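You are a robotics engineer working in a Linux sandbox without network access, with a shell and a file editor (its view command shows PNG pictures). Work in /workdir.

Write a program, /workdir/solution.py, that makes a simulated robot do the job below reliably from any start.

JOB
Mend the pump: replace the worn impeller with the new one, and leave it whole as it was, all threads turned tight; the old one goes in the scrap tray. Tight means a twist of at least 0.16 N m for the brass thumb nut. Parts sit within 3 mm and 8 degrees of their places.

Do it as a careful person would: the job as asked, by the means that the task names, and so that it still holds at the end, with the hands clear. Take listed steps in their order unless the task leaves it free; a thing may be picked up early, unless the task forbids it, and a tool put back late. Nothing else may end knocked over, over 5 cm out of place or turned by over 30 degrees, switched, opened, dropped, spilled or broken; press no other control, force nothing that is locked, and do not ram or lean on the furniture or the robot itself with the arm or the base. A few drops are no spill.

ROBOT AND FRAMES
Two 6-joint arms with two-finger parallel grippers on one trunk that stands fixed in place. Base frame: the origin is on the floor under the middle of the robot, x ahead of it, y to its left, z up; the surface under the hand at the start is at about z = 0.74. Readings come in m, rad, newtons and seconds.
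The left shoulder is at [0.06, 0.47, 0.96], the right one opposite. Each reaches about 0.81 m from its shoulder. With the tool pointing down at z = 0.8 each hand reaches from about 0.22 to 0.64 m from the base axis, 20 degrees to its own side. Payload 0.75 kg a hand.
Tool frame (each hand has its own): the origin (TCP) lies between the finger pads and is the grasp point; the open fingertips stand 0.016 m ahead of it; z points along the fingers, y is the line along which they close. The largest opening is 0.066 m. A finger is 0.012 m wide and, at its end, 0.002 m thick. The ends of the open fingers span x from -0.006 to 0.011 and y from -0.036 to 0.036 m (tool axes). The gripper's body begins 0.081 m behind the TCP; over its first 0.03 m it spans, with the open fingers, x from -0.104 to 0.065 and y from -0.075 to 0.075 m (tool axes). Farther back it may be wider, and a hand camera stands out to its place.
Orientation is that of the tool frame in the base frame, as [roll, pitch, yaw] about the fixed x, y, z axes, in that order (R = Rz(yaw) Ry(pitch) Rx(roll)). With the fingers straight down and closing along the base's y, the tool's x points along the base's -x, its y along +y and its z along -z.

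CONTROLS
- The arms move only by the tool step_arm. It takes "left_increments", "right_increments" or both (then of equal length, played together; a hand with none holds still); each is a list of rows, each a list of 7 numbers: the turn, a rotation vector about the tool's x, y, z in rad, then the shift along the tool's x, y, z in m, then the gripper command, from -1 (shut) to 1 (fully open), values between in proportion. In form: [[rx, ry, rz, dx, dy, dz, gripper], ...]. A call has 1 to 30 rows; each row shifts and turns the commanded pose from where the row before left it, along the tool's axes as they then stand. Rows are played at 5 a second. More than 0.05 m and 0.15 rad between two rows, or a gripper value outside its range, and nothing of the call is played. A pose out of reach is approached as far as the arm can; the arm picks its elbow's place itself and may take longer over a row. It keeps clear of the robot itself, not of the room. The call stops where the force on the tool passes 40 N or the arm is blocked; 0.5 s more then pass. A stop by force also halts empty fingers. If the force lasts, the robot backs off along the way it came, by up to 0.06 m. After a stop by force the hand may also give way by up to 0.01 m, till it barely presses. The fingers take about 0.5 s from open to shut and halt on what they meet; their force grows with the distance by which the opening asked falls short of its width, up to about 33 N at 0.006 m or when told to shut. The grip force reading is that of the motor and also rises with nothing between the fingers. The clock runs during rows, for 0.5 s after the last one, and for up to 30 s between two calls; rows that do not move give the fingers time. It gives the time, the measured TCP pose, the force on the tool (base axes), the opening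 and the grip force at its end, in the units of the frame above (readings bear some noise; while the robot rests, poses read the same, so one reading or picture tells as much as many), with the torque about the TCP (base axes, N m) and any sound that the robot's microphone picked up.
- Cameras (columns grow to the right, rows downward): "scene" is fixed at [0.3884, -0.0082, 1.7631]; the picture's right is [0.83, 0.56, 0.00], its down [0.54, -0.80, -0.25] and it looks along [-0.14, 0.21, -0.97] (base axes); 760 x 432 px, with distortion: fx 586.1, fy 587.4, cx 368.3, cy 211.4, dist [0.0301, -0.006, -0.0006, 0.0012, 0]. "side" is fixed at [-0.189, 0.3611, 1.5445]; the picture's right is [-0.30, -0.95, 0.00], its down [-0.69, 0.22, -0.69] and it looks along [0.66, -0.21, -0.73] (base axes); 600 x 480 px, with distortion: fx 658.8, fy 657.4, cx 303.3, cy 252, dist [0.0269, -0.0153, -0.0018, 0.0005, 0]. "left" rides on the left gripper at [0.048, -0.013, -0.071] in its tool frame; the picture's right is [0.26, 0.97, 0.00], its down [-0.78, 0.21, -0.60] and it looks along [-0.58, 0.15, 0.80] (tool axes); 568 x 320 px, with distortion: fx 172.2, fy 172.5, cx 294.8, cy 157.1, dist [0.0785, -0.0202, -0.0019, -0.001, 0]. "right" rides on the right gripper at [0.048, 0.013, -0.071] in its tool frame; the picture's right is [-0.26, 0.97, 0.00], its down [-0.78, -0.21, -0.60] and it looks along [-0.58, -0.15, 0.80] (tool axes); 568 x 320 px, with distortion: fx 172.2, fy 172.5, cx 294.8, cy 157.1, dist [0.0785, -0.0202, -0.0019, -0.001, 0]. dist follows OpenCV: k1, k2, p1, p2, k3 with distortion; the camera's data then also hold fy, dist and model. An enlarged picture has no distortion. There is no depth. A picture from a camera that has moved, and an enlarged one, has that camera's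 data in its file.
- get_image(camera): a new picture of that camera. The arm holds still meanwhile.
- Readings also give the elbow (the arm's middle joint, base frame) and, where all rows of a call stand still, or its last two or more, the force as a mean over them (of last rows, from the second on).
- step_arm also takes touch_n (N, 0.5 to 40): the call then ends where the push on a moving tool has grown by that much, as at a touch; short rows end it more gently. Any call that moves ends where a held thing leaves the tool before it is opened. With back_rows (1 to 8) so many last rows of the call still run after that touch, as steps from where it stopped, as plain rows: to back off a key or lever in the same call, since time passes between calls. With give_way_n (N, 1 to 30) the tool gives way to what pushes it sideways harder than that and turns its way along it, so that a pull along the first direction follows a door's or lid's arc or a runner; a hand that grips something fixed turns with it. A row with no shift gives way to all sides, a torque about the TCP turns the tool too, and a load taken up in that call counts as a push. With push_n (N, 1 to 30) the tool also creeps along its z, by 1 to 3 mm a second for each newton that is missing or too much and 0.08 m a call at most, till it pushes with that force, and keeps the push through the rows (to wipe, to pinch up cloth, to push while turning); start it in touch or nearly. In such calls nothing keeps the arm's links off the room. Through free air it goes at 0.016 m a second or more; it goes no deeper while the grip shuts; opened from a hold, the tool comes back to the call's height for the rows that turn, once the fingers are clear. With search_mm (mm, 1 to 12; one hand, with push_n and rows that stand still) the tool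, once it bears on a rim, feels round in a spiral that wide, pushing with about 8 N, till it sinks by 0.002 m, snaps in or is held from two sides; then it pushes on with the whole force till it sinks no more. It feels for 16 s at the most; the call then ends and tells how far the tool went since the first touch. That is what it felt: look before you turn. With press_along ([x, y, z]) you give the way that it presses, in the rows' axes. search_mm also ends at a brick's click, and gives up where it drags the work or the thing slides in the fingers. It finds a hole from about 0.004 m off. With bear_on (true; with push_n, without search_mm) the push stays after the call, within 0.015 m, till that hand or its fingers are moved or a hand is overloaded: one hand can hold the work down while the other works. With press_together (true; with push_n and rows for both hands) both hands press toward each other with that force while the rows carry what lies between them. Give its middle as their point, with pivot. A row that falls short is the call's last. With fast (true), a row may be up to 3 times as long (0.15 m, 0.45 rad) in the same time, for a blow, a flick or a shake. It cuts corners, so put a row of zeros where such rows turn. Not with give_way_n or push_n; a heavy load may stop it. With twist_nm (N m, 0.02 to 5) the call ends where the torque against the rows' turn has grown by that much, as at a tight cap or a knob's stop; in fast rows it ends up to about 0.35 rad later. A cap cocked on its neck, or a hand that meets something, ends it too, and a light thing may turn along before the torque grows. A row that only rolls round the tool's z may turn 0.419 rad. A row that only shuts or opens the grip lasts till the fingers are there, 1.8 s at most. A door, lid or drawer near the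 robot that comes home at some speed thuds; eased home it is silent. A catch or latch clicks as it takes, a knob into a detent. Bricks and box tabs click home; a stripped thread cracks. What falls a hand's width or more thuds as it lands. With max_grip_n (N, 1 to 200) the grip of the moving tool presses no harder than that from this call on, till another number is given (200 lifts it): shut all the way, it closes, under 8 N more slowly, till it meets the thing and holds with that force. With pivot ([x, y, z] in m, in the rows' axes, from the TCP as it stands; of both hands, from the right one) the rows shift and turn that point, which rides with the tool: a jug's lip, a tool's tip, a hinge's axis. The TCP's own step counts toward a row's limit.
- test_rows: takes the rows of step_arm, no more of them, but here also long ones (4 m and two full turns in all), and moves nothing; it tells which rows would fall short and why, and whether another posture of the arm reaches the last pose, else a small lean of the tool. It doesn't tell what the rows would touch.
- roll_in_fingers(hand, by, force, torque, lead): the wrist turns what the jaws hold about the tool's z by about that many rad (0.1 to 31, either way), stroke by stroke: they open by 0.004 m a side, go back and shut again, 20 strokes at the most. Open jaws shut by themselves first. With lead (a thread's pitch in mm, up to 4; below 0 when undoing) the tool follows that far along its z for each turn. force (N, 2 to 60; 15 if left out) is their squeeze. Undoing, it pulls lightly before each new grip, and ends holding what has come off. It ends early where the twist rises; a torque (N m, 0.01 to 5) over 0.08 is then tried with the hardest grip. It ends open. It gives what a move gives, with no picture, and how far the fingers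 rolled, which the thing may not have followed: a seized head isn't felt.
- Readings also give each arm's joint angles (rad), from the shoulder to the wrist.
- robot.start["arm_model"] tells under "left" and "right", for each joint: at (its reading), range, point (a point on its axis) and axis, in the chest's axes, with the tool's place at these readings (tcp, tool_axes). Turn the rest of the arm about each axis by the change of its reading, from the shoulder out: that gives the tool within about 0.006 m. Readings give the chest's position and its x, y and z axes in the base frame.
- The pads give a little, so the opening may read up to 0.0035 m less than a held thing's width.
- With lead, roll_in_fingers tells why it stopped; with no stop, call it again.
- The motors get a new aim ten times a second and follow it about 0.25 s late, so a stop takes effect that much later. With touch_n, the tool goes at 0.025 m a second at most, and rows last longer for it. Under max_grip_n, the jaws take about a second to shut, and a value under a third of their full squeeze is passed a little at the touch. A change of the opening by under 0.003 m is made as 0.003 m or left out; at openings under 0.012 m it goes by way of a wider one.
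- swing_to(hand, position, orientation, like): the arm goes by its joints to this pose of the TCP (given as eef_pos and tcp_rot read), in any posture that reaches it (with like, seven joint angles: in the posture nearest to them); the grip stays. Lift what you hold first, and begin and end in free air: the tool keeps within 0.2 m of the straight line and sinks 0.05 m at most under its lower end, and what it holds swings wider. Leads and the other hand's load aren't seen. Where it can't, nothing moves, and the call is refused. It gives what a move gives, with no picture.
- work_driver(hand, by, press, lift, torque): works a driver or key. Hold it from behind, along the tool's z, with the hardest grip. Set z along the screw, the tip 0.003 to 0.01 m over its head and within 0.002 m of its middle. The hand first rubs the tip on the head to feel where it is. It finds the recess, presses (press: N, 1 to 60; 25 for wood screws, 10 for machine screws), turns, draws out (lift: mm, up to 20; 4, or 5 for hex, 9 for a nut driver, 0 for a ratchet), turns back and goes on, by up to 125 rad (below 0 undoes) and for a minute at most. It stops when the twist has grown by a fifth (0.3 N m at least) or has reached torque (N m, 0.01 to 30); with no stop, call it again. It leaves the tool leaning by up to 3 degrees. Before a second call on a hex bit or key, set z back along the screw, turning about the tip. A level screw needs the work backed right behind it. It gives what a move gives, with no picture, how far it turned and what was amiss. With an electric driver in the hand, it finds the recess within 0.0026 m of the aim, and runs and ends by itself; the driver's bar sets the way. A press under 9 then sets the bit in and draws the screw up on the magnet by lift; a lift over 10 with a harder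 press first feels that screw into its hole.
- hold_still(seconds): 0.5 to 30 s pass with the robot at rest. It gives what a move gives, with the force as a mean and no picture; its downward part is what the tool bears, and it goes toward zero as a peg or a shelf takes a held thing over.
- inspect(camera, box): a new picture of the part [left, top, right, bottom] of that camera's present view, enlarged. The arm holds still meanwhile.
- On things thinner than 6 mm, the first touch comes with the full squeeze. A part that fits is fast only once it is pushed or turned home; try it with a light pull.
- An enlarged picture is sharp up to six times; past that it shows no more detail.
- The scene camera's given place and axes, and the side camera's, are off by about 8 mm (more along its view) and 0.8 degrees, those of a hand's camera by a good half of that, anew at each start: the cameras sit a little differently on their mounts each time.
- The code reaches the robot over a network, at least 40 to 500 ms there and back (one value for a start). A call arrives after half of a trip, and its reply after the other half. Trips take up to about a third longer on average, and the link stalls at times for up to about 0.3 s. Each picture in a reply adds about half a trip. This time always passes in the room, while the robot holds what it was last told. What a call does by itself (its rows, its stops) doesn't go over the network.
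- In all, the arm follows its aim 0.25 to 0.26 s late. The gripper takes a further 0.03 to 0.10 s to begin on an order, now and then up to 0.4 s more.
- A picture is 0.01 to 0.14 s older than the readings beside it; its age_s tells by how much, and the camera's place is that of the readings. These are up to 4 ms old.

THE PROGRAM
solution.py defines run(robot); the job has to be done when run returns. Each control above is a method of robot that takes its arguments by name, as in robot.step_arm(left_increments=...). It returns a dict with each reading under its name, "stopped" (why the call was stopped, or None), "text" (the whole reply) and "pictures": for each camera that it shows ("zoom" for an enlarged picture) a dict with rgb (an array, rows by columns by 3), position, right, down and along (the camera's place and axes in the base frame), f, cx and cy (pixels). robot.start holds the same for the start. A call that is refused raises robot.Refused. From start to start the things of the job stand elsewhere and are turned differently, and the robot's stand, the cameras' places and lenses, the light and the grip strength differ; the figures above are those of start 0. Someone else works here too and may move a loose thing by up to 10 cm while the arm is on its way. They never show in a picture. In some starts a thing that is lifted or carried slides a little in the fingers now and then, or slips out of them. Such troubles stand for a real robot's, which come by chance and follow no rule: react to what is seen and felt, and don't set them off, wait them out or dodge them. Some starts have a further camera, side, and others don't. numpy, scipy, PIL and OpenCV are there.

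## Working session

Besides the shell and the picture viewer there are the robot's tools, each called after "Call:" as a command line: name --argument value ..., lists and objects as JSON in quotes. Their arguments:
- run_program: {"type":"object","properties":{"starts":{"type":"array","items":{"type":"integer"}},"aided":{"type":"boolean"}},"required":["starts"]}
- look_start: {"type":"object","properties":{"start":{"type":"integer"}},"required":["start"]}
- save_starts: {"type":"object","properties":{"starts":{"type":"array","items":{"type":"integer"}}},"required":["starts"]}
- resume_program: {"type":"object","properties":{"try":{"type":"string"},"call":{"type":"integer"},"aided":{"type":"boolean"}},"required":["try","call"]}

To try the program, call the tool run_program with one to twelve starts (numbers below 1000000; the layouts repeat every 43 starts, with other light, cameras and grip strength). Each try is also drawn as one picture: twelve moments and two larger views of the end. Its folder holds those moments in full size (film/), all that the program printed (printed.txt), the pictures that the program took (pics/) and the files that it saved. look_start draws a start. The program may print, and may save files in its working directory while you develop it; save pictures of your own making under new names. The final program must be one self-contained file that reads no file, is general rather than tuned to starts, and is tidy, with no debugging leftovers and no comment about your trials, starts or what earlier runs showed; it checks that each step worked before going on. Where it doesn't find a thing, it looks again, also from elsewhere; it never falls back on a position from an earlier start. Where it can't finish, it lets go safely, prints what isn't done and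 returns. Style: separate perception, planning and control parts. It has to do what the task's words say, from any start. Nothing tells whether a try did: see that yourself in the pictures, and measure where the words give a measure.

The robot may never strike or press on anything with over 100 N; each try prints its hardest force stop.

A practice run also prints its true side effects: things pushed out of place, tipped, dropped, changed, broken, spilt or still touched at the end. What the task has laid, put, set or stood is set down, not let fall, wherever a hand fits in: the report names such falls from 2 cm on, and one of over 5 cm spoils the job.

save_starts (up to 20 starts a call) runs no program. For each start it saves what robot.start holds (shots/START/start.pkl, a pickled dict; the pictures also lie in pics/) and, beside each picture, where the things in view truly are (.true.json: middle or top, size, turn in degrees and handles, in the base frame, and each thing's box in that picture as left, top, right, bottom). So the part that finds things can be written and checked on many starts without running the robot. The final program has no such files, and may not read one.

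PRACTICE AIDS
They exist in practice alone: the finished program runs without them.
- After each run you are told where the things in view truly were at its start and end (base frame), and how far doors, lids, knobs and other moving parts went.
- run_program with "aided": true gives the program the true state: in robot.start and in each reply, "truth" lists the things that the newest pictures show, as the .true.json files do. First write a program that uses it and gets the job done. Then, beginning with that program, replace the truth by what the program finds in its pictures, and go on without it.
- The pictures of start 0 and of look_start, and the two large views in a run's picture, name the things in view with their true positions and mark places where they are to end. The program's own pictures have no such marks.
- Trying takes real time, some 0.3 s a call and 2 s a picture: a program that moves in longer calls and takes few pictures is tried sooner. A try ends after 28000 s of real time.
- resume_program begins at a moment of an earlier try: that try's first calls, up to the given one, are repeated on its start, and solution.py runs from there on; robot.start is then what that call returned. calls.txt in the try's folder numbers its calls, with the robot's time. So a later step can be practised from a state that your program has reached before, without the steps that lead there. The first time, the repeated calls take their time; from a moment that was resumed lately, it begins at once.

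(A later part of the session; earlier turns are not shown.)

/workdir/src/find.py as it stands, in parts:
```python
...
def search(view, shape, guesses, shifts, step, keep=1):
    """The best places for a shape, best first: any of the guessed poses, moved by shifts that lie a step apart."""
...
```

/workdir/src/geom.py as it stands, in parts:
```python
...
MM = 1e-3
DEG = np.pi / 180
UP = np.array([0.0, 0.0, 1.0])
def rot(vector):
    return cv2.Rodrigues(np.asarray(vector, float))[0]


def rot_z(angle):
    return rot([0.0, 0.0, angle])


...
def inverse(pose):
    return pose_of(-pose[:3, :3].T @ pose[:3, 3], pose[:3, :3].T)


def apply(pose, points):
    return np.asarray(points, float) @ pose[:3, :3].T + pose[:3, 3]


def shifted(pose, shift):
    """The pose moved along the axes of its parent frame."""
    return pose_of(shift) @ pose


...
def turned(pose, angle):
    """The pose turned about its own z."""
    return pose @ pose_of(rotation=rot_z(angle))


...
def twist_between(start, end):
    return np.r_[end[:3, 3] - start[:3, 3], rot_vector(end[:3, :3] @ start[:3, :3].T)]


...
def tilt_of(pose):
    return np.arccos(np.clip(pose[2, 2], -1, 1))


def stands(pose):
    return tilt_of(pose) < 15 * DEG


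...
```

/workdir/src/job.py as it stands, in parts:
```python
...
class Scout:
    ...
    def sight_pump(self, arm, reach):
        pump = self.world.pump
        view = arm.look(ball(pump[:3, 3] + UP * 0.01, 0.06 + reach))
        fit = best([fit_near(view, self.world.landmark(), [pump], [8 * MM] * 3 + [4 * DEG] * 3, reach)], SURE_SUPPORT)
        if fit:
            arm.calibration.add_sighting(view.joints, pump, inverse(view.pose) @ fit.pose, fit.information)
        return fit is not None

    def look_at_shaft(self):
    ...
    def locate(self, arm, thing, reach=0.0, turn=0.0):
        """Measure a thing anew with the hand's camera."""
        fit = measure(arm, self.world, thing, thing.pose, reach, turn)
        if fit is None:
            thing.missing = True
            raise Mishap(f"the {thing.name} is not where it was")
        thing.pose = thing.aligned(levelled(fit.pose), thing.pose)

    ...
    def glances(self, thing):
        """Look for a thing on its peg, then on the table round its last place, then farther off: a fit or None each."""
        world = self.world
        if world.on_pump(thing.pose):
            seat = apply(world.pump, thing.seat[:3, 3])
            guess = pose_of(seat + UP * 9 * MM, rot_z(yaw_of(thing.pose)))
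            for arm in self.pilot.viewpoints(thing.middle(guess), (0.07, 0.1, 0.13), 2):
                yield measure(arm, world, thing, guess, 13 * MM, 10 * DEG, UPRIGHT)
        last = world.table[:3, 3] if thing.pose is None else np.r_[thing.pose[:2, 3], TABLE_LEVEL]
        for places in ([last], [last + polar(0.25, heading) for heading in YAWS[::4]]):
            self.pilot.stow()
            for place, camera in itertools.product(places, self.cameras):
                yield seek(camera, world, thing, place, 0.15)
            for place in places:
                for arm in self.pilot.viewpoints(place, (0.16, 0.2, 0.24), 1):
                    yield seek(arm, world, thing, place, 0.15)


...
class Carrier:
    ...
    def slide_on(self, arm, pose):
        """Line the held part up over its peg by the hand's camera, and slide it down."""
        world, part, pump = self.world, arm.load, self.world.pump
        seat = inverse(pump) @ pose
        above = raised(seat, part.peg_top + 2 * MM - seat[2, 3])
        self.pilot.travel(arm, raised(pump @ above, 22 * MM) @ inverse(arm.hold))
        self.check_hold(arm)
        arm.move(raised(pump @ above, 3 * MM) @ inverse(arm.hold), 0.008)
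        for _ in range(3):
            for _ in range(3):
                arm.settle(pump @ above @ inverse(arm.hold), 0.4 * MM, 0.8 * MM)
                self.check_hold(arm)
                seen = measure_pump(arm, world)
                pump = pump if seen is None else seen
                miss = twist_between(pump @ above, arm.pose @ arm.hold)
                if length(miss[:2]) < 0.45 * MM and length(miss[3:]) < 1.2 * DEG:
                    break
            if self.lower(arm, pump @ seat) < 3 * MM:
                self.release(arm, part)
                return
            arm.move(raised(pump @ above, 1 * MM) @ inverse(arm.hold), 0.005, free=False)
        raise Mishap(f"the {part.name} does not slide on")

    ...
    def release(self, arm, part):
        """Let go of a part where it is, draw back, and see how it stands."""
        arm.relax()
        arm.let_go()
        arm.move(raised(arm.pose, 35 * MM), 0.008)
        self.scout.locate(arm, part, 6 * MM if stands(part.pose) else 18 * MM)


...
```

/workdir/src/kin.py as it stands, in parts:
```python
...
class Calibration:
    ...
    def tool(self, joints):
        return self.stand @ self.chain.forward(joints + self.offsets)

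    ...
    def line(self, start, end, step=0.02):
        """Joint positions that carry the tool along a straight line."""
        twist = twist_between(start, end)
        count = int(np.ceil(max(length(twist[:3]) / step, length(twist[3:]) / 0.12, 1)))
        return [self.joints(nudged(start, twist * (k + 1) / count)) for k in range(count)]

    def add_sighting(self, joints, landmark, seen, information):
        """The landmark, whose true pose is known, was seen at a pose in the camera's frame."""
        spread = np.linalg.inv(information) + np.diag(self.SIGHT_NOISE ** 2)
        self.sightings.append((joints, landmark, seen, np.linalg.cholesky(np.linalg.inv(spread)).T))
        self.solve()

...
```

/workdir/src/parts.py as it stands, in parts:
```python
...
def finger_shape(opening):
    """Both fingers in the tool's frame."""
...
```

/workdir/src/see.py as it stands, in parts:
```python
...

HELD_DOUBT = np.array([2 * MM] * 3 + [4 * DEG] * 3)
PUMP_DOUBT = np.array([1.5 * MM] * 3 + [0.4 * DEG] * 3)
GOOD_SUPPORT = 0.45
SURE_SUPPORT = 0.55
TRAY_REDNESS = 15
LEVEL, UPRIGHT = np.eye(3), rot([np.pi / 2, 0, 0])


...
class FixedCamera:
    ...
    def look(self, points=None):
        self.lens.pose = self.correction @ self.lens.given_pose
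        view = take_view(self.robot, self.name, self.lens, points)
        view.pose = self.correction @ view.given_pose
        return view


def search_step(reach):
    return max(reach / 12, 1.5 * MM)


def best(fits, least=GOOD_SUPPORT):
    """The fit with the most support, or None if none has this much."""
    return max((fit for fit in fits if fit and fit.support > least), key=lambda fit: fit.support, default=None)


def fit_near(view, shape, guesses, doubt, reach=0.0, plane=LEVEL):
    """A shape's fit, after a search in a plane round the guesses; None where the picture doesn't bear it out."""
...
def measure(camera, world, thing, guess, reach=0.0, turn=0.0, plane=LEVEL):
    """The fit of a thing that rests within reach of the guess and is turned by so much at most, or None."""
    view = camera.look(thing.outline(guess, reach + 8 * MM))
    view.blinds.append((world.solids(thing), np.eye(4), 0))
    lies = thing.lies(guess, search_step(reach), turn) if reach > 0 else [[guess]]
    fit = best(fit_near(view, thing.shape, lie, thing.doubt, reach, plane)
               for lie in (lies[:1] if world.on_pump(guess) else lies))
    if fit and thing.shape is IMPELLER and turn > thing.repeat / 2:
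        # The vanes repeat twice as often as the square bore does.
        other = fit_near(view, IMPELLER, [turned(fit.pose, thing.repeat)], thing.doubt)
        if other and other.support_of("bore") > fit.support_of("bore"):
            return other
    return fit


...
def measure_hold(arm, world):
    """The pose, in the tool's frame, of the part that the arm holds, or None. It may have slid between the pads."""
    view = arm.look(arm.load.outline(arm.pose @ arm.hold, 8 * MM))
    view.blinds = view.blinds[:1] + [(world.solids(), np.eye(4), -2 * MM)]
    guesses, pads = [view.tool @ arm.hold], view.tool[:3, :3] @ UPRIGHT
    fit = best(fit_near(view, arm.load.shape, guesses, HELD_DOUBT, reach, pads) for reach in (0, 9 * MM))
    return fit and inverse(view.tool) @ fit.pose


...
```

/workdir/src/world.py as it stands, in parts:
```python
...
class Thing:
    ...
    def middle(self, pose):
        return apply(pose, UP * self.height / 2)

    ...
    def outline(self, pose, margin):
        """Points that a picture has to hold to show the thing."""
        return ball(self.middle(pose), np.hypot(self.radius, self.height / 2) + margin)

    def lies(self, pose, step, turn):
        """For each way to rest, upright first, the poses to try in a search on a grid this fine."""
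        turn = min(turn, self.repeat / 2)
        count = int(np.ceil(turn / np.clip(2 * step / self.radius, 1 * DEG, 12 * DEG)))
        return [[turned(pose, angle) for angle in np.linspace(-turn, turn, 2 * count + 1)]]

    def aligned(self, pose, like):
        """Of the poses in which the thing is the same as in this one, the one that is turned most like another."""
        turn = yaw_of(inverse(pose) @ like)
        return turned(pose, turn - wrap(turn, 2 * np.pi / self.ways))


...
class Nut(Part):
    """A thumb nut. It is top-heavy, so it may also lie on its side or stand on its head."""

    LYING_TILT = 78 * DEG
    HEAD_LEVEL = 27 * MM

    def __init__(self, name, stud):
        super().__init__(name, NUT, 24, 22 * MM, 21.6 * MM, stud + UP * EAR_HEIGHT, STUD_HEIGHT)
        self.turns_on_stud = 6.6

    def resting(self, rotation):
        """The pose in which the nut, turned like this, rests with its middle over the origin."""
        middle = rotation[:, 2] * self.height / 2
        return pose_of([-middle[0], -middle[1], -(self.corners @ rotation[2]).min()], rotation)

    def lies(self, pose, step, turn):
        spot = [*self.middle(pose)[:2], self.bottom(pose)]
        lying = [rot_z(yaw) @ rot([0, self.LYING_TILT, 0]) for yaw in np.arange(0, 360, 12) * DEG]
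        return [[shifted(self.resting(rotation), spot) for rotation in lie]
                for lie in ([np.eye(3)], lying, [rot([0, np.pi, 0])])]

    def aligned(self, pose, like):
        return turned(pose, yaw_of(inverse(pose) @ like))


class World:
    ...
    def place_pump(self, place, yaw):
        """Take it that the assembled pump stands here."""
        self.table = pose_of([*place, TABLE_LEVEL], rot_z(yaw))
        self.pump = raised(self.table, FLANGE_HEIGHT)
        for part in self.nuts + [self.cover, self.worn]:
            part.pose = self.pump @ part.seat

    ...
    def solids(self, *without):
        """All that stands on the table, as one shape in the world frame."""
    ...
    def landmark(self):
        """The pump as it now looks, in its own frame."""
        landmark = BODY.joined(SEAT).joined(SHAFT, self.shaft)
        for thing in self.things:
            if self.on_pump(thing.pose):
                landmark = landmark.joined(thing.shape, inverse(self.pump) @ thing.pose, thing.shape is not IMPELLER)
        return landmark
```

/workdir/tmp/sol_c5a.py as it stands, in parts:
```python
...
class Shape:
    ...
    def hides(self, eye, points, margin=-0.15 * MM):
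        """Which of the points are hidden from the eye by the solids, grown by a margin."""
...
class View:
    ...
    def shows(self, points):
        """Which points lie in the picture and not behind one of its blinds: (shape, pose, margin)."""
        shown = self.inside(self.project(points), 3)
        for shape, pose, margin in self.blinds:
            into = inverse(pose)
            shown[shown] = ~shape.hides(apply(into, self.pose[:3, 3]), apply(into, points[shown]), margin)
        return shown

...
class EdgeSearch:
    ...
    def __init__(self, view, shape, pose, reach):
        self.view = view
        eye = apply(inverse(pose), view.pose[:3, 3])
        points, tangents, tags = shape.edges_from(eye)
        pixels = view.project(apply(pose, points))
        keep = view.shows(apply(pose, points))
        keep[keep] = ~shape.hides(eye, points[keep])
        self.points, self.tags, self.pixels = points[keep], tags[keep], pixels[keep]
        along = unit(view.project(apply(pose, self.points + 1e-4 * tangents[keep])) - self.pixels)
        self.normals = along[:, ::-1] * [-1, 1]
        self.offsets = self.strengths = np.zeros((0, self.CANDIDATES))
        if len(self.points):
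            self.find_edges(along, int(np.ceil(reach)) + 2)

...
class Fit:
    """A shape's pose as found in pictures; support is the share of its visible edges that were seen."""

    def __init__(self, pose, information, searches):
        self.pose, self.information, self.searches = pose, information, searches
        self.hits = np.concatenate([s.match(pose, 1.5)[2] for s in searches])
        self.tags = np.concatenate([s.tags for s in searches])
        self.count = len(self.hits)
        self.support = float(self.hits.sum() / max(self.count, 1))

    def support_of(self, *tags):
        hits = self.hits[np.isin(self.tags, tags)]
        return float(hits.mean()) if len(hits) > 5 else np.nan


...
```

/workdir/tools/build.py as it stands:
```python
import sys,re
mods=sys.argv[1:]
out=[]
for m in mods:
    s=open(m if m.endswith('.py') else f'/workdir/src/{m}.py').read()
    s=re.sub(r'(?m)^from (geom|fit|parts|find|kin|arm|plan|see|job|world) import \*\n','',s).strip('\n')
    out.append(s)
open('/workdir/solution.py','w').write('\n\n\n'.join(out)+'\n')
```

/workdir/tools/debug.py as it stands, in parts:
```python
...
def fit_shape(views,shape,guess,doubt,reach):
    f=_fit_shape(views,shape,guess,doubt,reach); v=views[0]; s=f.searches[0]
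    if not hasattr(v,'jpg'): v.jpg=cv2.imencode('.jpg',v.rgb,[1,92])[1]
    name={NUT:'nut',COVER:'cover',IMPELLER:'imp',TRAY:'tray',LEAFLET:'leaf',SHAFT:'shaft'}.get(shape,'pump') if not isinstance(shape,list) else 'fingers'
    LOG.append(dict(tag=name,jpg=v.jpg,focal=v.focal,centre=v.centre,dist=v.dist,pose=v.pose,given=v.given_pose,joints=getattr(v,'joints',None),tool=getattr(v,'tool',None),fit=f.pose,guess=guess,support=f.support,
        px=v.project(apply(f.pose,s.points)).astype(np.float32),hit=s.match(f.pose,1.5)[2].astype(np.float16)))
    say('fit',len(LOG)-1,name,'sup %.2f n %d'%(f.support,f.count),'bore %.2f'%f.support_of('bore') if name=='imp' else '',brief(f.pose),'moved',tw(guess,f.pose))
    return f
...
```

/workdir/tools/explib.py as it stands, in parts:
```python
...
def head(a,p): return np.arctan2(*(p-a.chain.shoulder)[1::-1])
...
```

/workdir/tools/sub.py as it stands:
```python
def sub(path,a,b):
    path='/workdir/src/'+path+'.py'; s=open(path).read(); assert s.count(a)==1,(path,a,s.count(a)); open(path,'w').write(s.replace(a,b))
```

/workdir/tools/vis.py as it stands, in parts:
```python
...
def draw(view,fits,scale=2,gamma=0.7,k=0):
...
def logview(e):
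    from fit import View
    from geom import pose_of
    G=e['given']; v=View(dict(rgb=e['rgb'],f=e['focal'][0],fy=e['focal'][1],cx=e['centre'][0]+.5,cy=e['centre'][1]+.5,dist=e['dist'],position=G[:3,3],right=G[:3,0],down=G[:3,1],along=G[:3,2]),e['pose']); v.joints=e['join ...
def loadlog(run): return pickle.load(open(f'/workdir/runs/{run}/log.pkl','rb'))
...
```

```bash
cd /workdir; cat > tmp/ed1.py <<'E'
import sys; sys.path.insert(0,'tools')
from sub import sub
sub('fit','''        keep = view.shows(apply(pose, points))
        keep[keep] = ~shape.hides(eye, points[keep])
''','''        facing = ~shape.hides(eye, points)
        keep = facing & view.shows(apply(pose, points))
        self.out_of_sight = facing.sum() - keep.sum()
''')
sub('fit','''    """A shape's pose as found in pictures; support is the share of its visible edges that were seen."""

''','''    """A shape's pose as found in pictures.

    support is the share of its visible edges that were seen; merit also counts those out of sight, as met by chance.
    """

    CHANCE = 0.35

''')
sub('fit','''        self.support = float(self.hits.sum() / max(self.count, 1))
''','''        self.support = float(self.hits.sum() / max(self.count, 1))
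        out_of_sight = sum(search.out_of_sight for search in searches)
        self.merit = float(self.hits.sum() + self.CHANCE * out_of_sight) / max(self.count + out_of_sight, 1)
''')
sub('world','''    def lies(self, pose, step, turn):
        """For each way to rest, upright first, the poses to try in a search on a grid this fine."""
        turn = min(turn, self.repeat / 2)
        count = int(np.ceil(turn / np.clip(2 * step / self.radius, 1 * DEG, 12 * DEG)))
        return [[turned(pose, angle) for angle in np.linspace(-turn, turn, 2 * count + 1)]]
''','''    def turnings(self, pose, step, turn):
        """The pose turned by up to so much either way, finely enough for a search on a grid with this step."""
        turn = min(turn, self.repeat / 2)
        count = int(np.ceil(turn / np.clip(2 * step / self.radius, 1 * DEG, 12 * DEG)))
        return [turned(pose, angle) for angle in np.linspace(-turn, turn, 2 * count + 1)]

    def lies(self, pose, step, turn):
        """For each way to rest, upright first, the poses to try in a search."""
        return [self.turnings(pose, step, turn)]
''')
sub('world','''    """A thumb nut. It is top-heavy, so it may also lie on its side or stand on its head."""

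    LYING_TILT = 78 * DEG
''','''    """A thumb nut. It is top-heavy: it may also lie on its side, with or without its foot down, or stand on its head."""

    LYING_TILTS = (78 * DEG, 90 * DEG)
''')
sub('world','''        lying = [rot_z(yaw) @ rot([0, self.LYING_TILT, 0]) for yaw in np.arange(0, 360, 12) * DEG]
        return [[shifted(self.resting(rotation), spot) for rotation in lie]
                for lie in ([np.eye(3)], lying, [rot([0, np.pi, 0])])]
''','''        lying = [[rot_z(yaw) @ rot([0, tilt, 0]) for yaw in np.arange(0, 360, 12) * DEG] for tilt in self.LYING_TILTS]
        return [[shifted(self.resting(rotation), spot) for rotation in lie]
                for lie in ([np.eye(3)], *lying, [rot([0, np.pi, 0])])]
''')
sub('see','''HELD_DOUBT = np.array([2 * MM] * 3 + [4 * DEG] * 3)
''','''TILTED_DOUBT = np.array([2 * MM] * 3 + [4 * DEG] * 3)
''')
sub('see','''LEVEL, UPRIGHT = np.eye(3), rot([np.pi / 2, 0, 0])
''','''# A search's grid lies level, stands upright, or is collapsed onto a plumb line.
LEVEL, UPRIGHT, PLUMB = np.eye(3), rot([np.pi / 2, 0, 0]), np.outer(UP, [1, 0, 0])
''')
sub('see','''def best(fits, least=GOOD_SUPPORT):
    """The fit with the most support, or None if none has this much."""
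    return max((fit for fit in fits if fit and fit.support > least), key=lambda fit: fit.support, default=None)
''','''def best(fits, least=0.0):
    """The fit with the most merit, or None if none has this much."""
    return max((fit for fit in fits if fit and fit.merit > least), key=lambda fit: fit.merit, default=None)
''')
sub('see','''    fit = best(fit_near(view, thing.shape, lie, thing.doubt, reach, plane)
''','''    fit = best(fit_near(view, thing.shape, lie, thing.doubt if stands(lie[0]) else TILTED_DOUBT, reach, plane)
''')
sub('see','''    """The pose, in the tool's frame, of the part that the arm holds, or None. It may have slid between the pads."""
    view = arm.look(arm.load.outline(arm.pose @ arm.hold, 8 * MM))
    view.blinds = view.blinds[:1] + [(world.solids(), np.eye(4), -2 * MM)]
    guesses, pads = [view.tool @ arm.hold], view.tool[:3, :3] @ UPRIGHT
    fit = best(fit_near(view, arm.load.shape, guesses, HELD_DOUBT, reach, pads) for reach in (0, 9 * MM))
    return fit and inverse(view.tool) @ fit.pose
''','''    """The pose, in the tool's frame, of the part that the arm holds, or None. It may have slid or turned there."""
    part, reach = arm.load, 9 * MM
    view = arm.look(part.outline(arm.pose @ arm.hold, 8 * MM))
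    view.blinds = view.blinds[:1] + [(world.solids(), np.eye(4), -2 * MM)]
    guess, pads = view.tool @ arm.hold, view.tool[:3, :3] @ UPRIGHT
    turnings = part.turnings(guess, search_step(reach), 15 * DEG)
    fit = best([fit_near(view, part.shape, [guess], TILTED_DOUBT),
                fit_near(view, part.shape, turnings, TILTED_DOUBT, reach, pads)])
    return fit and inverse(view.tool) @ part.aligned(fit.pose, guess)
''')
sub('job','''        fit = best([fit_near(view, self.world.landmark(), [pump], [8 * MM] * 3 + [4 * DEG] * 3, reach)], SURE_SUPPORT)
        if fit:
            arm.calibration.add_sighting(view.joints, pump, inverse(view.pose) @ fit.pose, fit.information)
        return fit is not None
''','''        fit = fit_near(view, self.world.landmark(), [pump], [8 * MM] * 3 + [4 * DEG] * 3, reach)
        if fit is None or fit.support < SURE_SUPPORT:
            return False
        arm.calibration.add_sighting(view.joints, pump, inverse(view.pose) @ fit.pose, fit.information)
        return True
''')
sub('job','13 * MM, 10 * DEG, UPRIGHT)','13 * MM, 10 * DEG, PLUMB)')
sub('job','part.peg_top + 2 * MM - seat','part.peg_top + 3 * MM - seat')
sub('job','''        self.scout.locate(arm, part, 6 * MM if stands(part.pose) else 18 * MM)
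''','''        self.scout.locate(arm, part, 6 * MM if stands(part.pose) else 18 * MM, 15 * DEG)
''')
E
python tmp/ed1.py; sed -i "s/'sup %.2f n %d'%(f.support,f.count)/'sup %.2f n %d m %.2f'%(f.support,f.count,f.merit)/" tools/debug.py; cat tools/mk.sh tools/resume.py; grep -n "LYING_TILT\b\|HELD_DOUBT" src/*.py; cat tmp/t1.py | head -40
```

```text
#!/bin/sh
cd /workdir; python tools/build.py geom fit parts find world see kin plan arm job "$@" && python -c "
import solution"; rm -f log.txt
"""resume.py RUN STEP : writes tmp/state.py (append it after tools/debug.py) and prints the call to resume from"""
import sys,pickle,base64,glob,zlib
run=glob.glob('/workdir/runs/*'+sys.argv[1])[-1]; d=pickle.load(open(run+'/log.pkl','rb'))
call,state=[(c,pickle.loads(s)) for c,s in d['ck'].items() if pickle.loads(s)['step']>=int(sys.argv[2])][0]
blob=base64.b64encode(zlib.compress(pickle.dumps(dict(start=d['start'],state=state,call=call))))
open('/workdir/tmp/state.py','w').write('import base64,zlib\nRESUME=pickle.loads(zlib.decompress(base64.b64decode(%r)))\nfor _p in RESUME["start"]["pictures"].values(): _p["rgb"]=np.zeros(_p["rgb"],np.uint8)\n'%blob)
print(run,'step',state['step'],'call',call)
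import sys; sys.path[:0]=['/workdir/src','/workdir/tools']
from vis import *
from see import *
import time,glob
def lv(e):
    e=dict(e); e['rgb']=cv2.imdecode(e['jpg'],1); v=logview(e)
    if e['tool'] is not None: v.blinds=[(finger_shape(0.0326),e['tool'],1.2*MM)]
    return v
w=World(); nut=w.nuts[0]
def test(run,k,reach=0.018,guess=None):
    e=LOGS[run][k]; v=lv(e); g=e['guess'] if guess is None else guess; t=time.time(); out=[]
    for lie in nut.lies(g,search_step(reach),np.pi):
        gs=search(v,NUT,lie,level_grid(reach,search_step(reach)),search_step(reach))[0]
        f=fit_shape([v],NUT,gs,nut.doubt,np.clip(1.7*search_step(reach)/pixel_size(v,gs[:3,3]),6,20)); out.append(f)
    b=max(out,key=lambda f:f.support)
    print(run,k,'hand' if e['tool'] is not None else 'fixd','old %.2f'%e['support'],' '.join('%.2f/%d'%(f.support,f.count) for f in out),(nut.middle(b.pose)*1e3).round(1),'tilt %.1f'%(tilt_of(b.pose)/DEG),'%.1fs'%(time.time()-t))
    return v,b
LOGS={r:loadlog(r)['log'] for r in ('025_start4','025_start21','023_start5','025_start6','025_start17')}
if __name__=='__main__':
    ims=[]
    for r,k in (('025_start4',142),('025_start21',130),('025_start21',131)):
        v,b=test(r,k); ims.append(cv2.resize(draw(v,[b],1,1),(570,324)))
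    cv2.imwrite('/workdir/tmp/v.png',np.hstack(ims))
    for r in LOGS:
        n=0
        for k,e in enumerate(LOGS[r]):
            if e['tag']=='nut' and abs(e['fit'][2,3]-.74)<.004 and e['support']>.49 and n<7: n+=1; test(r,k)
```

```bash
cd /workdir; cat > tmp/t2.py <<'E'
import sys; sys.path[:0]=['/workdir/src','/workdir/tools']
from vis import *
from see import *
import time,glob
def lv(e,w=0.0326):
    e=dict(e); e['rgb']=cv2.imdecode(e['jpg'],1); v=logview(e)
    if e['tool'] is not None: v.blinds=[(finger_shape(w),e['tool'],1.2*MM)]
    v.tool=e['tool']
    return v
class Cam:
    def __init__(s,v): s.v=v
    def look(s,p=None): return s.v
w=World(); w.place_pump([0,2],0); nut=w.nuts[0]
LOGS={r:loadlog(r)['log'] for r in ('026_start43','026_start4','026_start13','025_start21','025_start4')}
ims=[]
for r,k,reach in (('026_start43',177,.018),('026_start43',159,.009),('026_start43',168,.009),('026_start43',203,.009),('026_start43',214,.018),('026_start13',227,.009),('026_start13',248,.018),('025_start21',130,.018),('025_start4',142,.018)):
    e=LOGS[r][k]; v=lv(e); t=time.time()
    f=measure(Cam(v),w,nut,e['guess'] if k!=177 else LOGS[r][168]['fit'],reach,np.pi)
    print(r,k,f and ('%.2f %.2f'%(f.support,f.merit),(nut.middle(f.pose)*1e3).round(1),'tilt %.1f'%(tilt_of(f.pose)/DEG)),'%.1fs'%(time.time()-t))
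    ims.append(cv2.resize(draw(v,[f] if f else [],1,1),(456,260)))
class A(Cam): pass
for k in (119,121,130):
    e=LOGS['026_start4'][k]; a=A(lv(e,.03)); a.load=w.cover; a.pose=e['tool']; a.hold=inverse(e['tool'])@e['guess']; t=time.time()
    h=measure_hold(a,w); print(k,(twist_between(e['guess'],e['tool']@h)*[1e3,1e3,1e3,57,57,57]).round(1),time.time()-t)
cv2.imwrite('/workdir/tmp/v.png',np.vstack([np.hstack(ims[i:i+3]) for i in (0,3,6)]))
E
python tmp/t2.py
```

```text
026_start43 177 ('0.78 0.78', array([492. , 259.4, 752. ]), 'tilt 89.9') 1.5s
026_start43 159 ('0.67 0.67', array([491.6, 259.5, 752. ]), 'tilt 90.8') 1.7s
026_start43 168 ('0.74 0.74', array([491.9, 259.6, 751.1]), 'tilt 90.9') 1.8s
026_start43 203 ('0.79 0.79', array([492. , 259.5, 751.9]), 'tilt 89.9') 1.2s
026_start43 214 ('0.72 0.72', array([432.4, 230.5, 750.6]), 'tilt 77.8') 1.5s
026_start13 227 ('0.63 0.63', array([488.3, 198.1, 761.1]), 'tilt 179.3') 2.0s
026_start13 248 ('0.77 0.77', array([279.8, 137.7, 750.6]), 'tilt 77.8') 1.7s
025_start21 130 ('0.71 0.71', array([ 406.7, -189.9,  757. ]), 'tilt 178.4') 1.4s
025_start4 142 ('0.77 0.77', array([ 358.4, -177.3,  755.3]), 'tilt 77.4') 1.8s
119 [-0.1 -0.  -0.1 -0.1  0.1  0.1] 0.5405395030975342
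121 [-0.3  0.  -0.1 -0.3  0.3  6. ] 0.49022674560546875
130 [ 0.  -0.2  0.2 -0.3 -0.2  8.4] 0.4949071407318115
```

View /workdir/tmp/v.png

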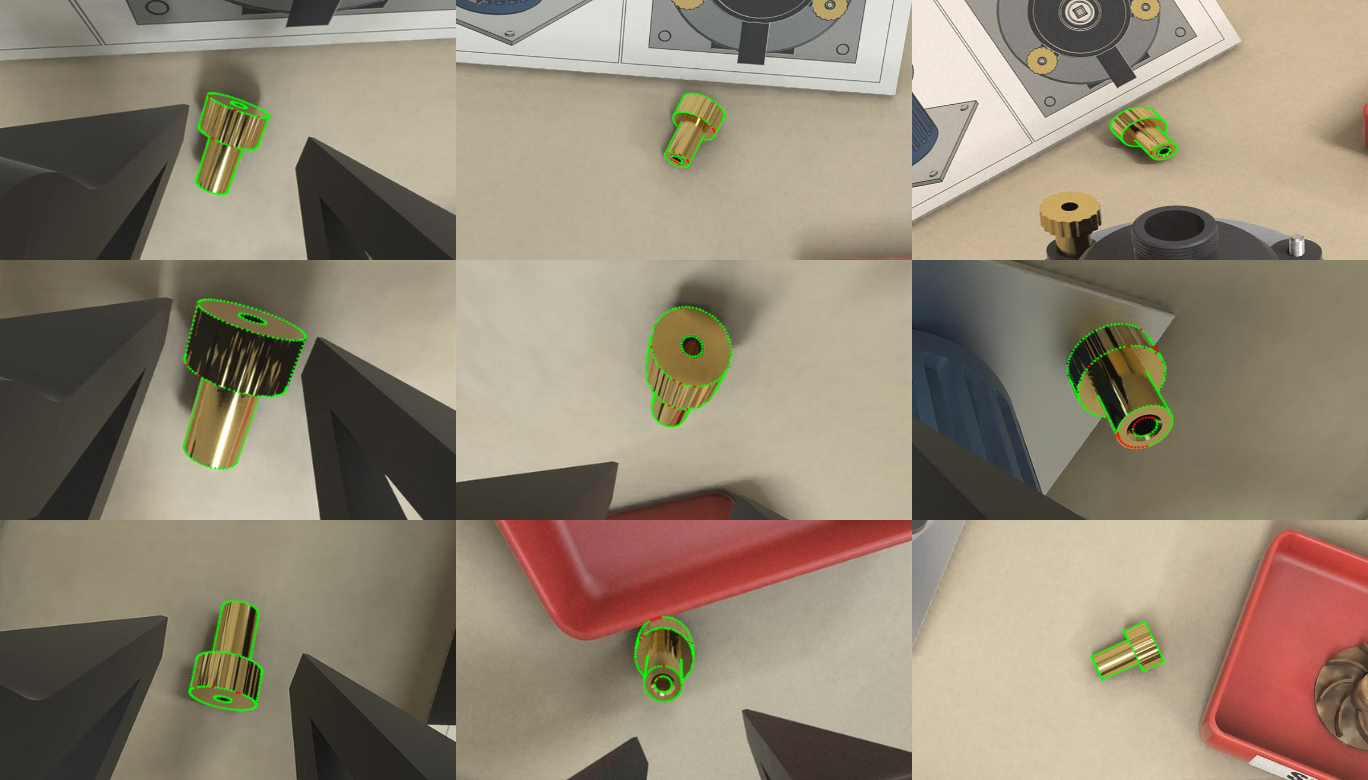

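```bash
cd /workdir; tools/mk.sh tools/debug.py
```

```text
(no output)
```

Call:
run_program --starts '[16,19,22,23,24,25,26,27,28,30,32,33]' --aided true

```text
start 16: the program ran to its end; ended at 3449 s after 1784 calls; force stops 0; side effects: none; picture: runs/027_start16/film.png
truly, at the start (base frame, m): new impeller middle [0.37, 0.143, 0.754], turned -41.0 degrees; black pump cover middle [0.374, 0.0, 0.872], turned -90.0 degrees; brass thumb nut middle [0.431, 0.0, 0.868], turned -90.0 degrees; brass thumb nut middle [0.357, 0.047, 0.868], turned -90.0 degrees; brass thumb nut middle [0.357, -0.047, 0.868], turned -90.0 degrees; worn impeller middle [0.379, 0.0, 0.861], turned -90.0 degrees; pump scrap top [0.389, -0.3, 0.744], turned -90.0 degrees; scrap tray middle [0.389, -0.3, 0.757], turned -90.0 degrees
truly, at the end (base frame, m): new impeller middle [0.379, 0.0, 0.861], turned -90.0 degrees; black pump cover middle [0.374, -0.001, 0.872], turned -90.0 degrees; brass thumb nut middle [0.431, 0.0, 0.868], turned 109.0 degrees; brass thumb nut middle [0.357, 0.047, 0.868], turned -112.0 degrees; brass thumb nut middle [0.357, -0.047, 0.868], turned 137.0 degrees; worn impeller middle [0.392, -0.299, 0.758], turned -106.0 degrees; pump scrap top [0.389, -0.3, 0.744], turned -90.0 degrees; scrap tray middle [0.389, -0.3, 0.757], turned -90.0 degrees
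The pump is mended, and the worn impeller lies in the scrap tray.
calls 1784 cpu 118

start 19: the program ran to its end; ended at 3408 s after 1761 calls; force stops 0; side effects: none; picture: runs/027_start19/film.png
truly, at the start (base frame, m): new impeller middle [0.442, 0.196, 0.754], turned -9.0 degrees; black pump cover middle [0.374, 0.05, 0.872], turned -90.0 degrees; brass thumb nut middle [0.431, 0.05, 0.868], turned -90.0 degrees; brass thumb nut middle [0.357, 0.097, 0.868], turned -90.0 degrees; brass thumb nut middle [0.357, 0.003, 0.868], turned -90.0 degrees; worn impeller middle [0.379, 0.05, 0.861], turned -90.0 degrees; pump scrap top [0.389, -0.25, 0.744], turned -90.0 degrees; scrap tray middle [0.389, -0.25, 0.757], turned -90.0 degrees; spa pump leaflet middle [0.685, -0.074, 0.873], turned -87.0 degrees
truly, at the end (base frame, m): new impeller middle [0.379, 0.05, 0.861], turned 0.0 degrees; black pump cover middle [0.375, 0.049, 0.872], turned -90.0 degrees; brass thumb nut middle [0.431, 0.05, 0.868], turned 120.0 degrees; brass thumb nut middle [0.357, 0.097, 0.868], turned 156.0 degrees; brass thumb nut middle [0.357, 0.003, 0.868], turned 139.0 degrees; worn impeller middle [0.392, -0.247, 0.758], turned -166.0 degrees; pump scrap top [0.389, -0.25, 0.744], turned -90.0 degrees; scrap tray middle [0.389, -0.25, 0.757], turned -90.0 degrees
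The pump is mended, and the worn impeller lies in the scrap tray.
calls 1761 cpu 139

start 22: the program ran to its end; ended at 3419 s after 1904 calls; force stops 0; side effects: none; picture: runs/027_start22/film.png
truly, at the start (base frame, m): new impeller middle [0.403, 0.233, 0.754], turned 115.0 degrees; black pump cover middle [0.424, 0.05, 0.872], turned -90.0 degrees; brass thumb nut middle [0.481, 0.05, 0.868], turned -90.0 degrees; brass thumb nut middle [0.407, 0.097, 0.868], turned -90.0 degrees; brass thumb nut middle [0.407, 0.003, 0.868], turned -90.0 degrees; worn impeller middle [0.429, 0.05, 0.861], turned -90.0 degrees; pump scrap top [0.439, -0.25, 0.744], turned -90.0 degrees; scrap tray middle [0.439, -0.25, 0.757], turned -90.0 degrees; spa pump leaflet middle [0.66, 0.041, 0.873], turned -81.0 degrees
truly, at the end (base frame, m): new impeller middle [0.429, 0.05, 0.861], turned 90.0 degrees; black pump cover middle [0.425, 0.05, 0.872], turned -90.0 degrees; brass thumb nut middle [0.481, 0.05, 0.868], turned 139.0 degrees; brass thumb nut middle [0.407, 0.097, 0.868], turned -126.0 degrees; brass thumb nut middle [0.407, 0.003, 0.868], turned 137.0 degrees; worn impeller middle [0.441, -0.249, 0.758], turned -90.0 degrees; pump scrap top [0.439, -0.25, 0.744], turned -90.0 degrees; scrap tray middle [0.439, -0.25, 0.757], turned -90.0 degrees
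The pump is mended, and the worn impeller lies in the scrap tray.
calls 1904 cpu 116

start 23: the program ran to its end; ended at 3070 s after 1667 calls; force stops 0; side effects: none; picture: runs/027_start23/film.png
truly, at the start (base frame, m): new impeller middle [0.45, 0.107, 0.754], turned 21.0 degrees; black pump cover middle [0.374, -0.05, 0.872], turned -90.0 degrees; brass thumb nut middle [0.431, -0.05, 0.868], turned -90.0 degrees; brass thumb nut middle [0.357, -0.003, 0.868], turned -90.0 degrees; brass thumb nut middle [0.357, -0.097, 0.868], turned -90.0 degrees; worn impeller middle [0.379, -0.05, 0.861], turned -90.0 degrees; pump scrap top [0.389, -0.35, 0.744], turned -90.0 degrees; scrap tray middle [0.389, -0.35, 0.757], turned -90.0 degrees; spa pump leaflet middle [0.677, -0.094, 0.873], turned -77.0 degrees
truly, at the end (base frame, m): new impeller middle [0.379, -0.051, 0.861], turned 0.0 degrees; black pump cover middle [0.374, -0.051, 0.872], turned -90.0 degrees; brass thumb nut middle [0.431, -0.05, 0.868], turned 131.0 degrees; brass thumb nut middle [0.357, -0.003, 0.868], turned 78.0 degrees; brass thumb nut middle [0.357, -0.097, 0.868], turned -164.0 degrees; worn impeller middle [0.39, -0.349, 0.758], turned -165.0 degrees; pump scrap top [0.389, -0.35, 0.744], turned -90.0 degrees; scrap tray middle [0.389, -0.35, 0.757], turned -90.0 degrees
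The pump is mended, and the worn impeller lies in the scrap tray.
calls 1667 cpu 121

start 24: the program ran to its end; ended at 2650 s after 1401 calls; force stops 0; side effects: none; picture: runs/027_start24/film.png
truly, at the start (base frame, m): new impeller middle [0.498, 0.22, 0.754], turned 23.0 degrees; black pump cover middle [0.374, 0.15, 0.872], turned -90.0 degrees; brass thumb nut middle [0.431, 0.15, 0.868], turned -90.0 degrees; brass thumb nut middle [0.357, 0.197, 0.868], turned -90.0 degrees; brass thumb nut middle [0.357, 0.103, 0.868], turned -90.0 degrees; worn impeller middle [0.379, 0.15, 0.861], turned -90.0 degrees; pump scrap top [0.389, -0.15, 0.744], turned -90.0 degrees; scrap tray middle [0.389, -0.15, 0.757], turned -90.0 degrees
truly, at the end (base frame, m): new impeller middle [0.379, 0.149, 0.861], turned -91.0 degrees; black pump cover middle [0.375, 0.15, 0.872], turned -90.0 degrees; brass thumb nut middle [0.431, 0.15, 0.868], turned -144.0 degrees; brass thumb nut middle [0.357, 0.197, 0.868], turned -98.0 degrees; brass thumb nut middle [0.357, 0.103, 0.868], turned -148.0 degrees; worn impeller middle [0.392, -0.149, 0.758], turned -165.0 degrees; pump scrap top [0.389, -0.15, 0.744], turned -90.0 degrees
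The pump is mended, and the worn impeller lies in the scrap tray.
calls 1401 cpu 109

start 25: the program ran to its end; ended at 3296 s after 1479 calls; force stops 0; side effects: none; picture: runs/027_start25/film.png
truly, at the start (base frame, m): new impeller middle [0.514, 0.254, 0.754], turned -50.0 degrees; black pump cover middle [0.374, 0.15, 0.872], turned -90.0 degrees; brass thumb nut middle [0.431, 0.15, 0.868], turned -90.0 degrees; brass thumb nut middle [0.357, 0.197, 0.868], turned -90.0 degrees; brass thumb nut middle [0.357, 0.103, 0.868], turned -90.0 degrees; worn impeller middle [0.379, 0.15, 0.861], turned -90.0 degrees; pump scrap top [0.389, -0.15, 0.744], turned -90.0 degrees; scrap tray middle [0.389, -0.15, 0.757], turned -90.0 degrees
truly, at the end (base frame, m): new impeller middle [0.379, 0.15, 0.861], turned 0.0 degrees; black pump cover middle [0.374, 0.149, 0.872], turned -90.0 degrees; brass thumb nut middle [0.431, 0.15, 0.868], turned -173.0 degrees; brass thumb nut middle [0.357, 0.197, 0.868], turned -172.0 degrees; brass thumb nut middle [0.357, 0.103, 0.868], turned 159.0 degrees; worn impeller middle [0.391, -0.148, 0.758], turned -165.0 degrees; pump scrap top [0.389, -0.15, 0.744], turned -90.0 degrees
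The pump is mended, and the worn impeller lies in the scrap tray.
calls 1479 cpu 163

start 26: the program ran to its end; ended at 3492 s after 1926 calls; force stops 0; side effects: none; picture: runs/027_start26/film.png
truly, at the start (base frame, m): new impeller middle [0.594, 0.303, 0.754], turned 93.0 degrees; black pump cover middle [0.424, 0.05, 0.872], turned -90.0 degrees; brass thumb nut middle [0.481, 0.05, 0.868], turned -90.0 degrees; brass thumb nut middle [0.407, 0.097, 0.868], turned -90.0 degrees; brass thumb nut middle [0.407, 0.003, 0.868], turned -90.0 degrees; worn impeller middle [0.429, 0.05, 0.861], turned -90.0 degrees; pump scrap top [0.439, -0.25, 0.744], turned -90.0 degrees; scrap tray middle [0.439, -0.25, 0.757], turned -90.0 degrees; spa pump leaflet middle [0.704, 0.029, 0.873], turned -93.0 degrees
truly, at the end (base frame, m): new impeller middle [0.429, 0.05, 0.861], turned 90.0 degrees; black pump cover middle [0.425, 0.049, 0.872], turned -90.0 degrees; brass thumb nut middle [0.481, 0.05, 0.868], turned 107.0 degrees; brass thumb nut middle [0.407, 0.097, 0.868], turned 154.0 degrees; brass thumb nut middle [0.407, 0.003, 0.868], turned 141.0 degrees; worn impeller middle [0.44, -0.244, 0.758], turned -90.0 degrees; pump scrap top [0.439, -0.25, 0.744], turned -90.0 degrees; scrap tray middle [0.439, -0.25, 0.757], turned -90.0 degrees
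The pump is mended, and the worn impeller lies in the scrap tray.
calls 1926 cpu 117

start 27: the program ran to its end; ended at 4154 s after 2277 calls; force stops 0; side effects: none; picture: runs/027_start27/film.png
truly, at the start (base frame, m): new impeller middle [0.397, 0.152, 0.754], turned 154.0 degrees; black pump cover middle [0.424, 0.0, 0.872], turned -90.0 degrees; brass thumb nut middle [0.481, 0.0, 0.868], turned -90.0 degrees; brass thumb nut middle [0.407, 0.047, 0.868], turned -90.0 degrees; brass thumb nut middle [0.407, -0.047, 0.868], turned -90.0 degrees; worn impeller middle [0.429, 0.0, 0.861], turned -90.0 degrees; pump scrap top [0.439, -0.3, 0.744], turned -90.0 degrees; scrap tray middle [0.439, -0.3, 0.757], turned -90.0 degrees
truly, at the end (base frame, m): new impeller middle [0.429, -0.001, 0.861], turned 180.0 degrees; black pump cover middle [0.424, -0.001, 0.872], turned -90.0 degrees; brass thumb nut middle [0.481, 0.0, 0.868], turned 94.0 degrees; brass thumb nut middle [0.407, 0.047, 0.868], turned 72.0 degrees; brass thumb nut middle [0.407, -0.047, 0.868], turned -172.0 degrees; worn impeller middle [0.442, -0.299, 0.758], turned -91.0 degrees; pump scrap top [0.439, -0.3, 0.744], turned -90.0 degrees; scrap tray middle [0.439, -0.3, 0.757], turned -90.0 degrees
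The pump is mended, and the worn impeller lies in the scrap tray.
calls 2277 cpu 121

start 28: the program ran to its end; ended at 3057 s after 1464 calls; force stops 0; side effects: none; picture: runs/027_start28/film.png
truly, at the start (base frame, m): new impeller middle [0.245, 0.108, 0.754], turned -31.0 degrees; black pump cover middle [0.374, 0.1, 0.872], turned -90.0 degrees; brass thumb nut middle [0.431, 0.1, 0.868], turned -90.0 degrees; brass thumb nut middle [0.357, 0.147, 0.868], turned -90.0 degrees; brass thumb nut middle [0.357, 0.053, 0.868], turned -90.0 degrees; worn impeller middle [0.379, 0.1, 0.861], turned -90.0 degrees; pump scrap top [0.389, -0.2, 0.744], turned -90.0 degrees; spa pump leaflet middle [0.645, 0.177, 0.873], turned -108.0 degrees; scrap tray middle [0.389, -0.2, 0.757], turned -90.0 degrees
truly, at the end (base frame, m): new impeller middle [0.379, 0.1, 0.861], turned 180.0 degrees; black pump cover middle [0.375, 0.099, 0.872], turned -90.0 degrees; brass thumb nut middle [0.431, 0.1, 0.868], turned -98.0 degrees; brass thumb nut middle [0.357, 0.147, 0.868], turned -145.0 degrees; brass thumb nut middle [0.357, 0.053, 0.868], turned -120.0 degrees; worn impeller middle [0.392, -0.197, 0.758], turned -166.0 degrees; pump scrap top [0.389, -0.2, 0.744], turned -90.0 degrees
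The pump is mended, and the worn impeller lies in the scrap tray.
calls 1464 cpu 106

start 30: the program ran to its end; ended at 3140 s after 1445 calls; force stops 0; side effects: none; picture: runs/027_start30/film.png
truly, at the start (base frame, m): new impeller middle [0.406, 0.308, 0.754], turned -52.0 degrees; black pump cover middle [0.374, 0.1, 0.872], turned -90.0 degrees; brass thumb nut middle [0.431, 0.1, 0.868], turned -90.0 degrees; brass thumb nut middle [0.357, 0.147, 0.868], turned -90.0 degrees; brass thumb nut middle [0.357, 0.053, 0.868], turned -90.0 degrees; worn impeller middle [0.379, 0.1, 0.861], turned -90.0 degrees; pump scrap top [0.389, -0.2, 0.744], turned -90.0 degrees; scrap tray middle [0.389, -0.2, 0.757], turned -90.0 degrees; spa pump leaflet middle [0.693, 0.097, 0.873], turned -93.0 degrees
truly, at the end (base frame, m): new impeller middle [0.379, 0.1, 0.861], turned -1.0 degrees; black pump cover middle [0.375, 0.1, 0.872], turned -90.0 degrees; brass thumb nut middle [0.431, 0.1, 0.868], turned -100.0 degrees; brass thumb nut middle [0.357, 0.147, 0.868], turned -83.0 degrees; brass thumb nut middle [0.357, 0.053, 0.868], turned -142.0 degrees; worn impeller middle [0.392, -0.198, 0.758], turned -150.0 degrees; pump scrap top [0.389, -0.2, 0.744], turned -90.0 degrees
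The pump is mended, and the worn impeller lies in the scrap tray.
calls 1445 cpu 134

start 32: the program ran to its end; ended at 3264 s after 1846 calls; force stops 0; side effects: none; picture: runs/027_start32/film.png
truly, at the start (base frame, m): new impeller middle [0.513, 0.229, 0.754], turned 78.0 degrees; black pump cover middle [0.374, 0.05, 0.872], turned -90.0 degrees; brass thumb nut middle [0.431, 0.05, 0.868], turned -90.0 degrees; brass thumb nut middle [0.357, 0.097, 0.868], turned -90.0 degrees; brass thumb nut middle [0.357, 0.003, 0.868], turned -90.0 degrees; worn impeller middle [0.379, 0.05, 0.861], turned -90.0 degrees; pump scrap top [0.389, -0.25, 0.744], turned -90.0 degrees; scrap tray middle [0.389, -0.25, 0.757], turned -90.0 degrees; spa pump leaflet middle [0.595, -0.048, 0.873], turned -85.0 degrees
truly, at the end (base frame, m): new impeller middle [0.379, 0.05, 0.861], turned -1.0 degrees; black pump cover middle [0.374, 0.049, 0.872], turned -90.0 degrees; brass thumb nut middle [0.431, 0.05, 0.868], turned 41.0 degrees; brass thumb nut middle [0.357, 0.097, 0.868], turned -147.0 degrees; brass thumb nut middle [0.357, 0.003, 0.868], turned 126.0 degrees; worn impeller middle [0.39, -0.249, 0.758], turned -91.0 degrees; pump scrap top [0.389, -0.25, 0.744], turned -90.0 degrees; scrap tray middle [0.389, -0.25, 0.757], turned -90.0 degrees
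The pump is mended, and the worn impeller lies in the scrap tray.
calls 1846 cpu 113

start 33: the program ran to its end; ended at 3003 s after 1708 calls; force stops 0; side effects: none; picture: runs/027_start33/film.png
truly, at the start (base frame, m): new impeller middle [0.337, 0.259, 0.754], turned -15.0 degrees; black pump cover middle [0.424, 0.1, 0.872], turned -90.0 degrees; brass thumb nut middle [0.481, 0.1, 0.868], turned -90.0 degrees; brass thumb nut middle [0.407, 0.147, 0.868], turned -90.0 degrees; brass thumb nut middle [0.407, 0.053, 0.868], turned -90.0 degrees; worn impeller middle [0.429, 0.1, 0.861], turned -90.0 degrees; pump scrap top [0.439, -0.2, 0.744], turned -90.0 degrees; scrap tray middle [0.439, -0.2, 0.757], turned -90.0 degrees; spa pump leaflet middle [0.654, 0.168, 0.873], turned -100.0 degrees
truly, at the end (base frame, m): new impeller middle [0.429, 0.1, 0.861], turned -91.0 degrees; black pump cover middle [0.425, 0.099, 0.872], turned -90.0 degrees; brass thumb nut middle [0.481, 0.1, 0.868], turned 96.0 degrees; brass thumb nut middle [0.407, 0.147, 0.868], turned -52.0 degrees; brass thumb nut middle [0.407, 0.053, 0.868], turned 127.0 degrees; worn impeller middle [0.442, -0.198, 0.758], turned -165.0 degrees; pump scrap top [0.439, -0.2, 0.744], turned -90.0 degrees
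The pump is mended, and the worn impeller lies in the scrap tray.
calls 1708 cpu 107
```

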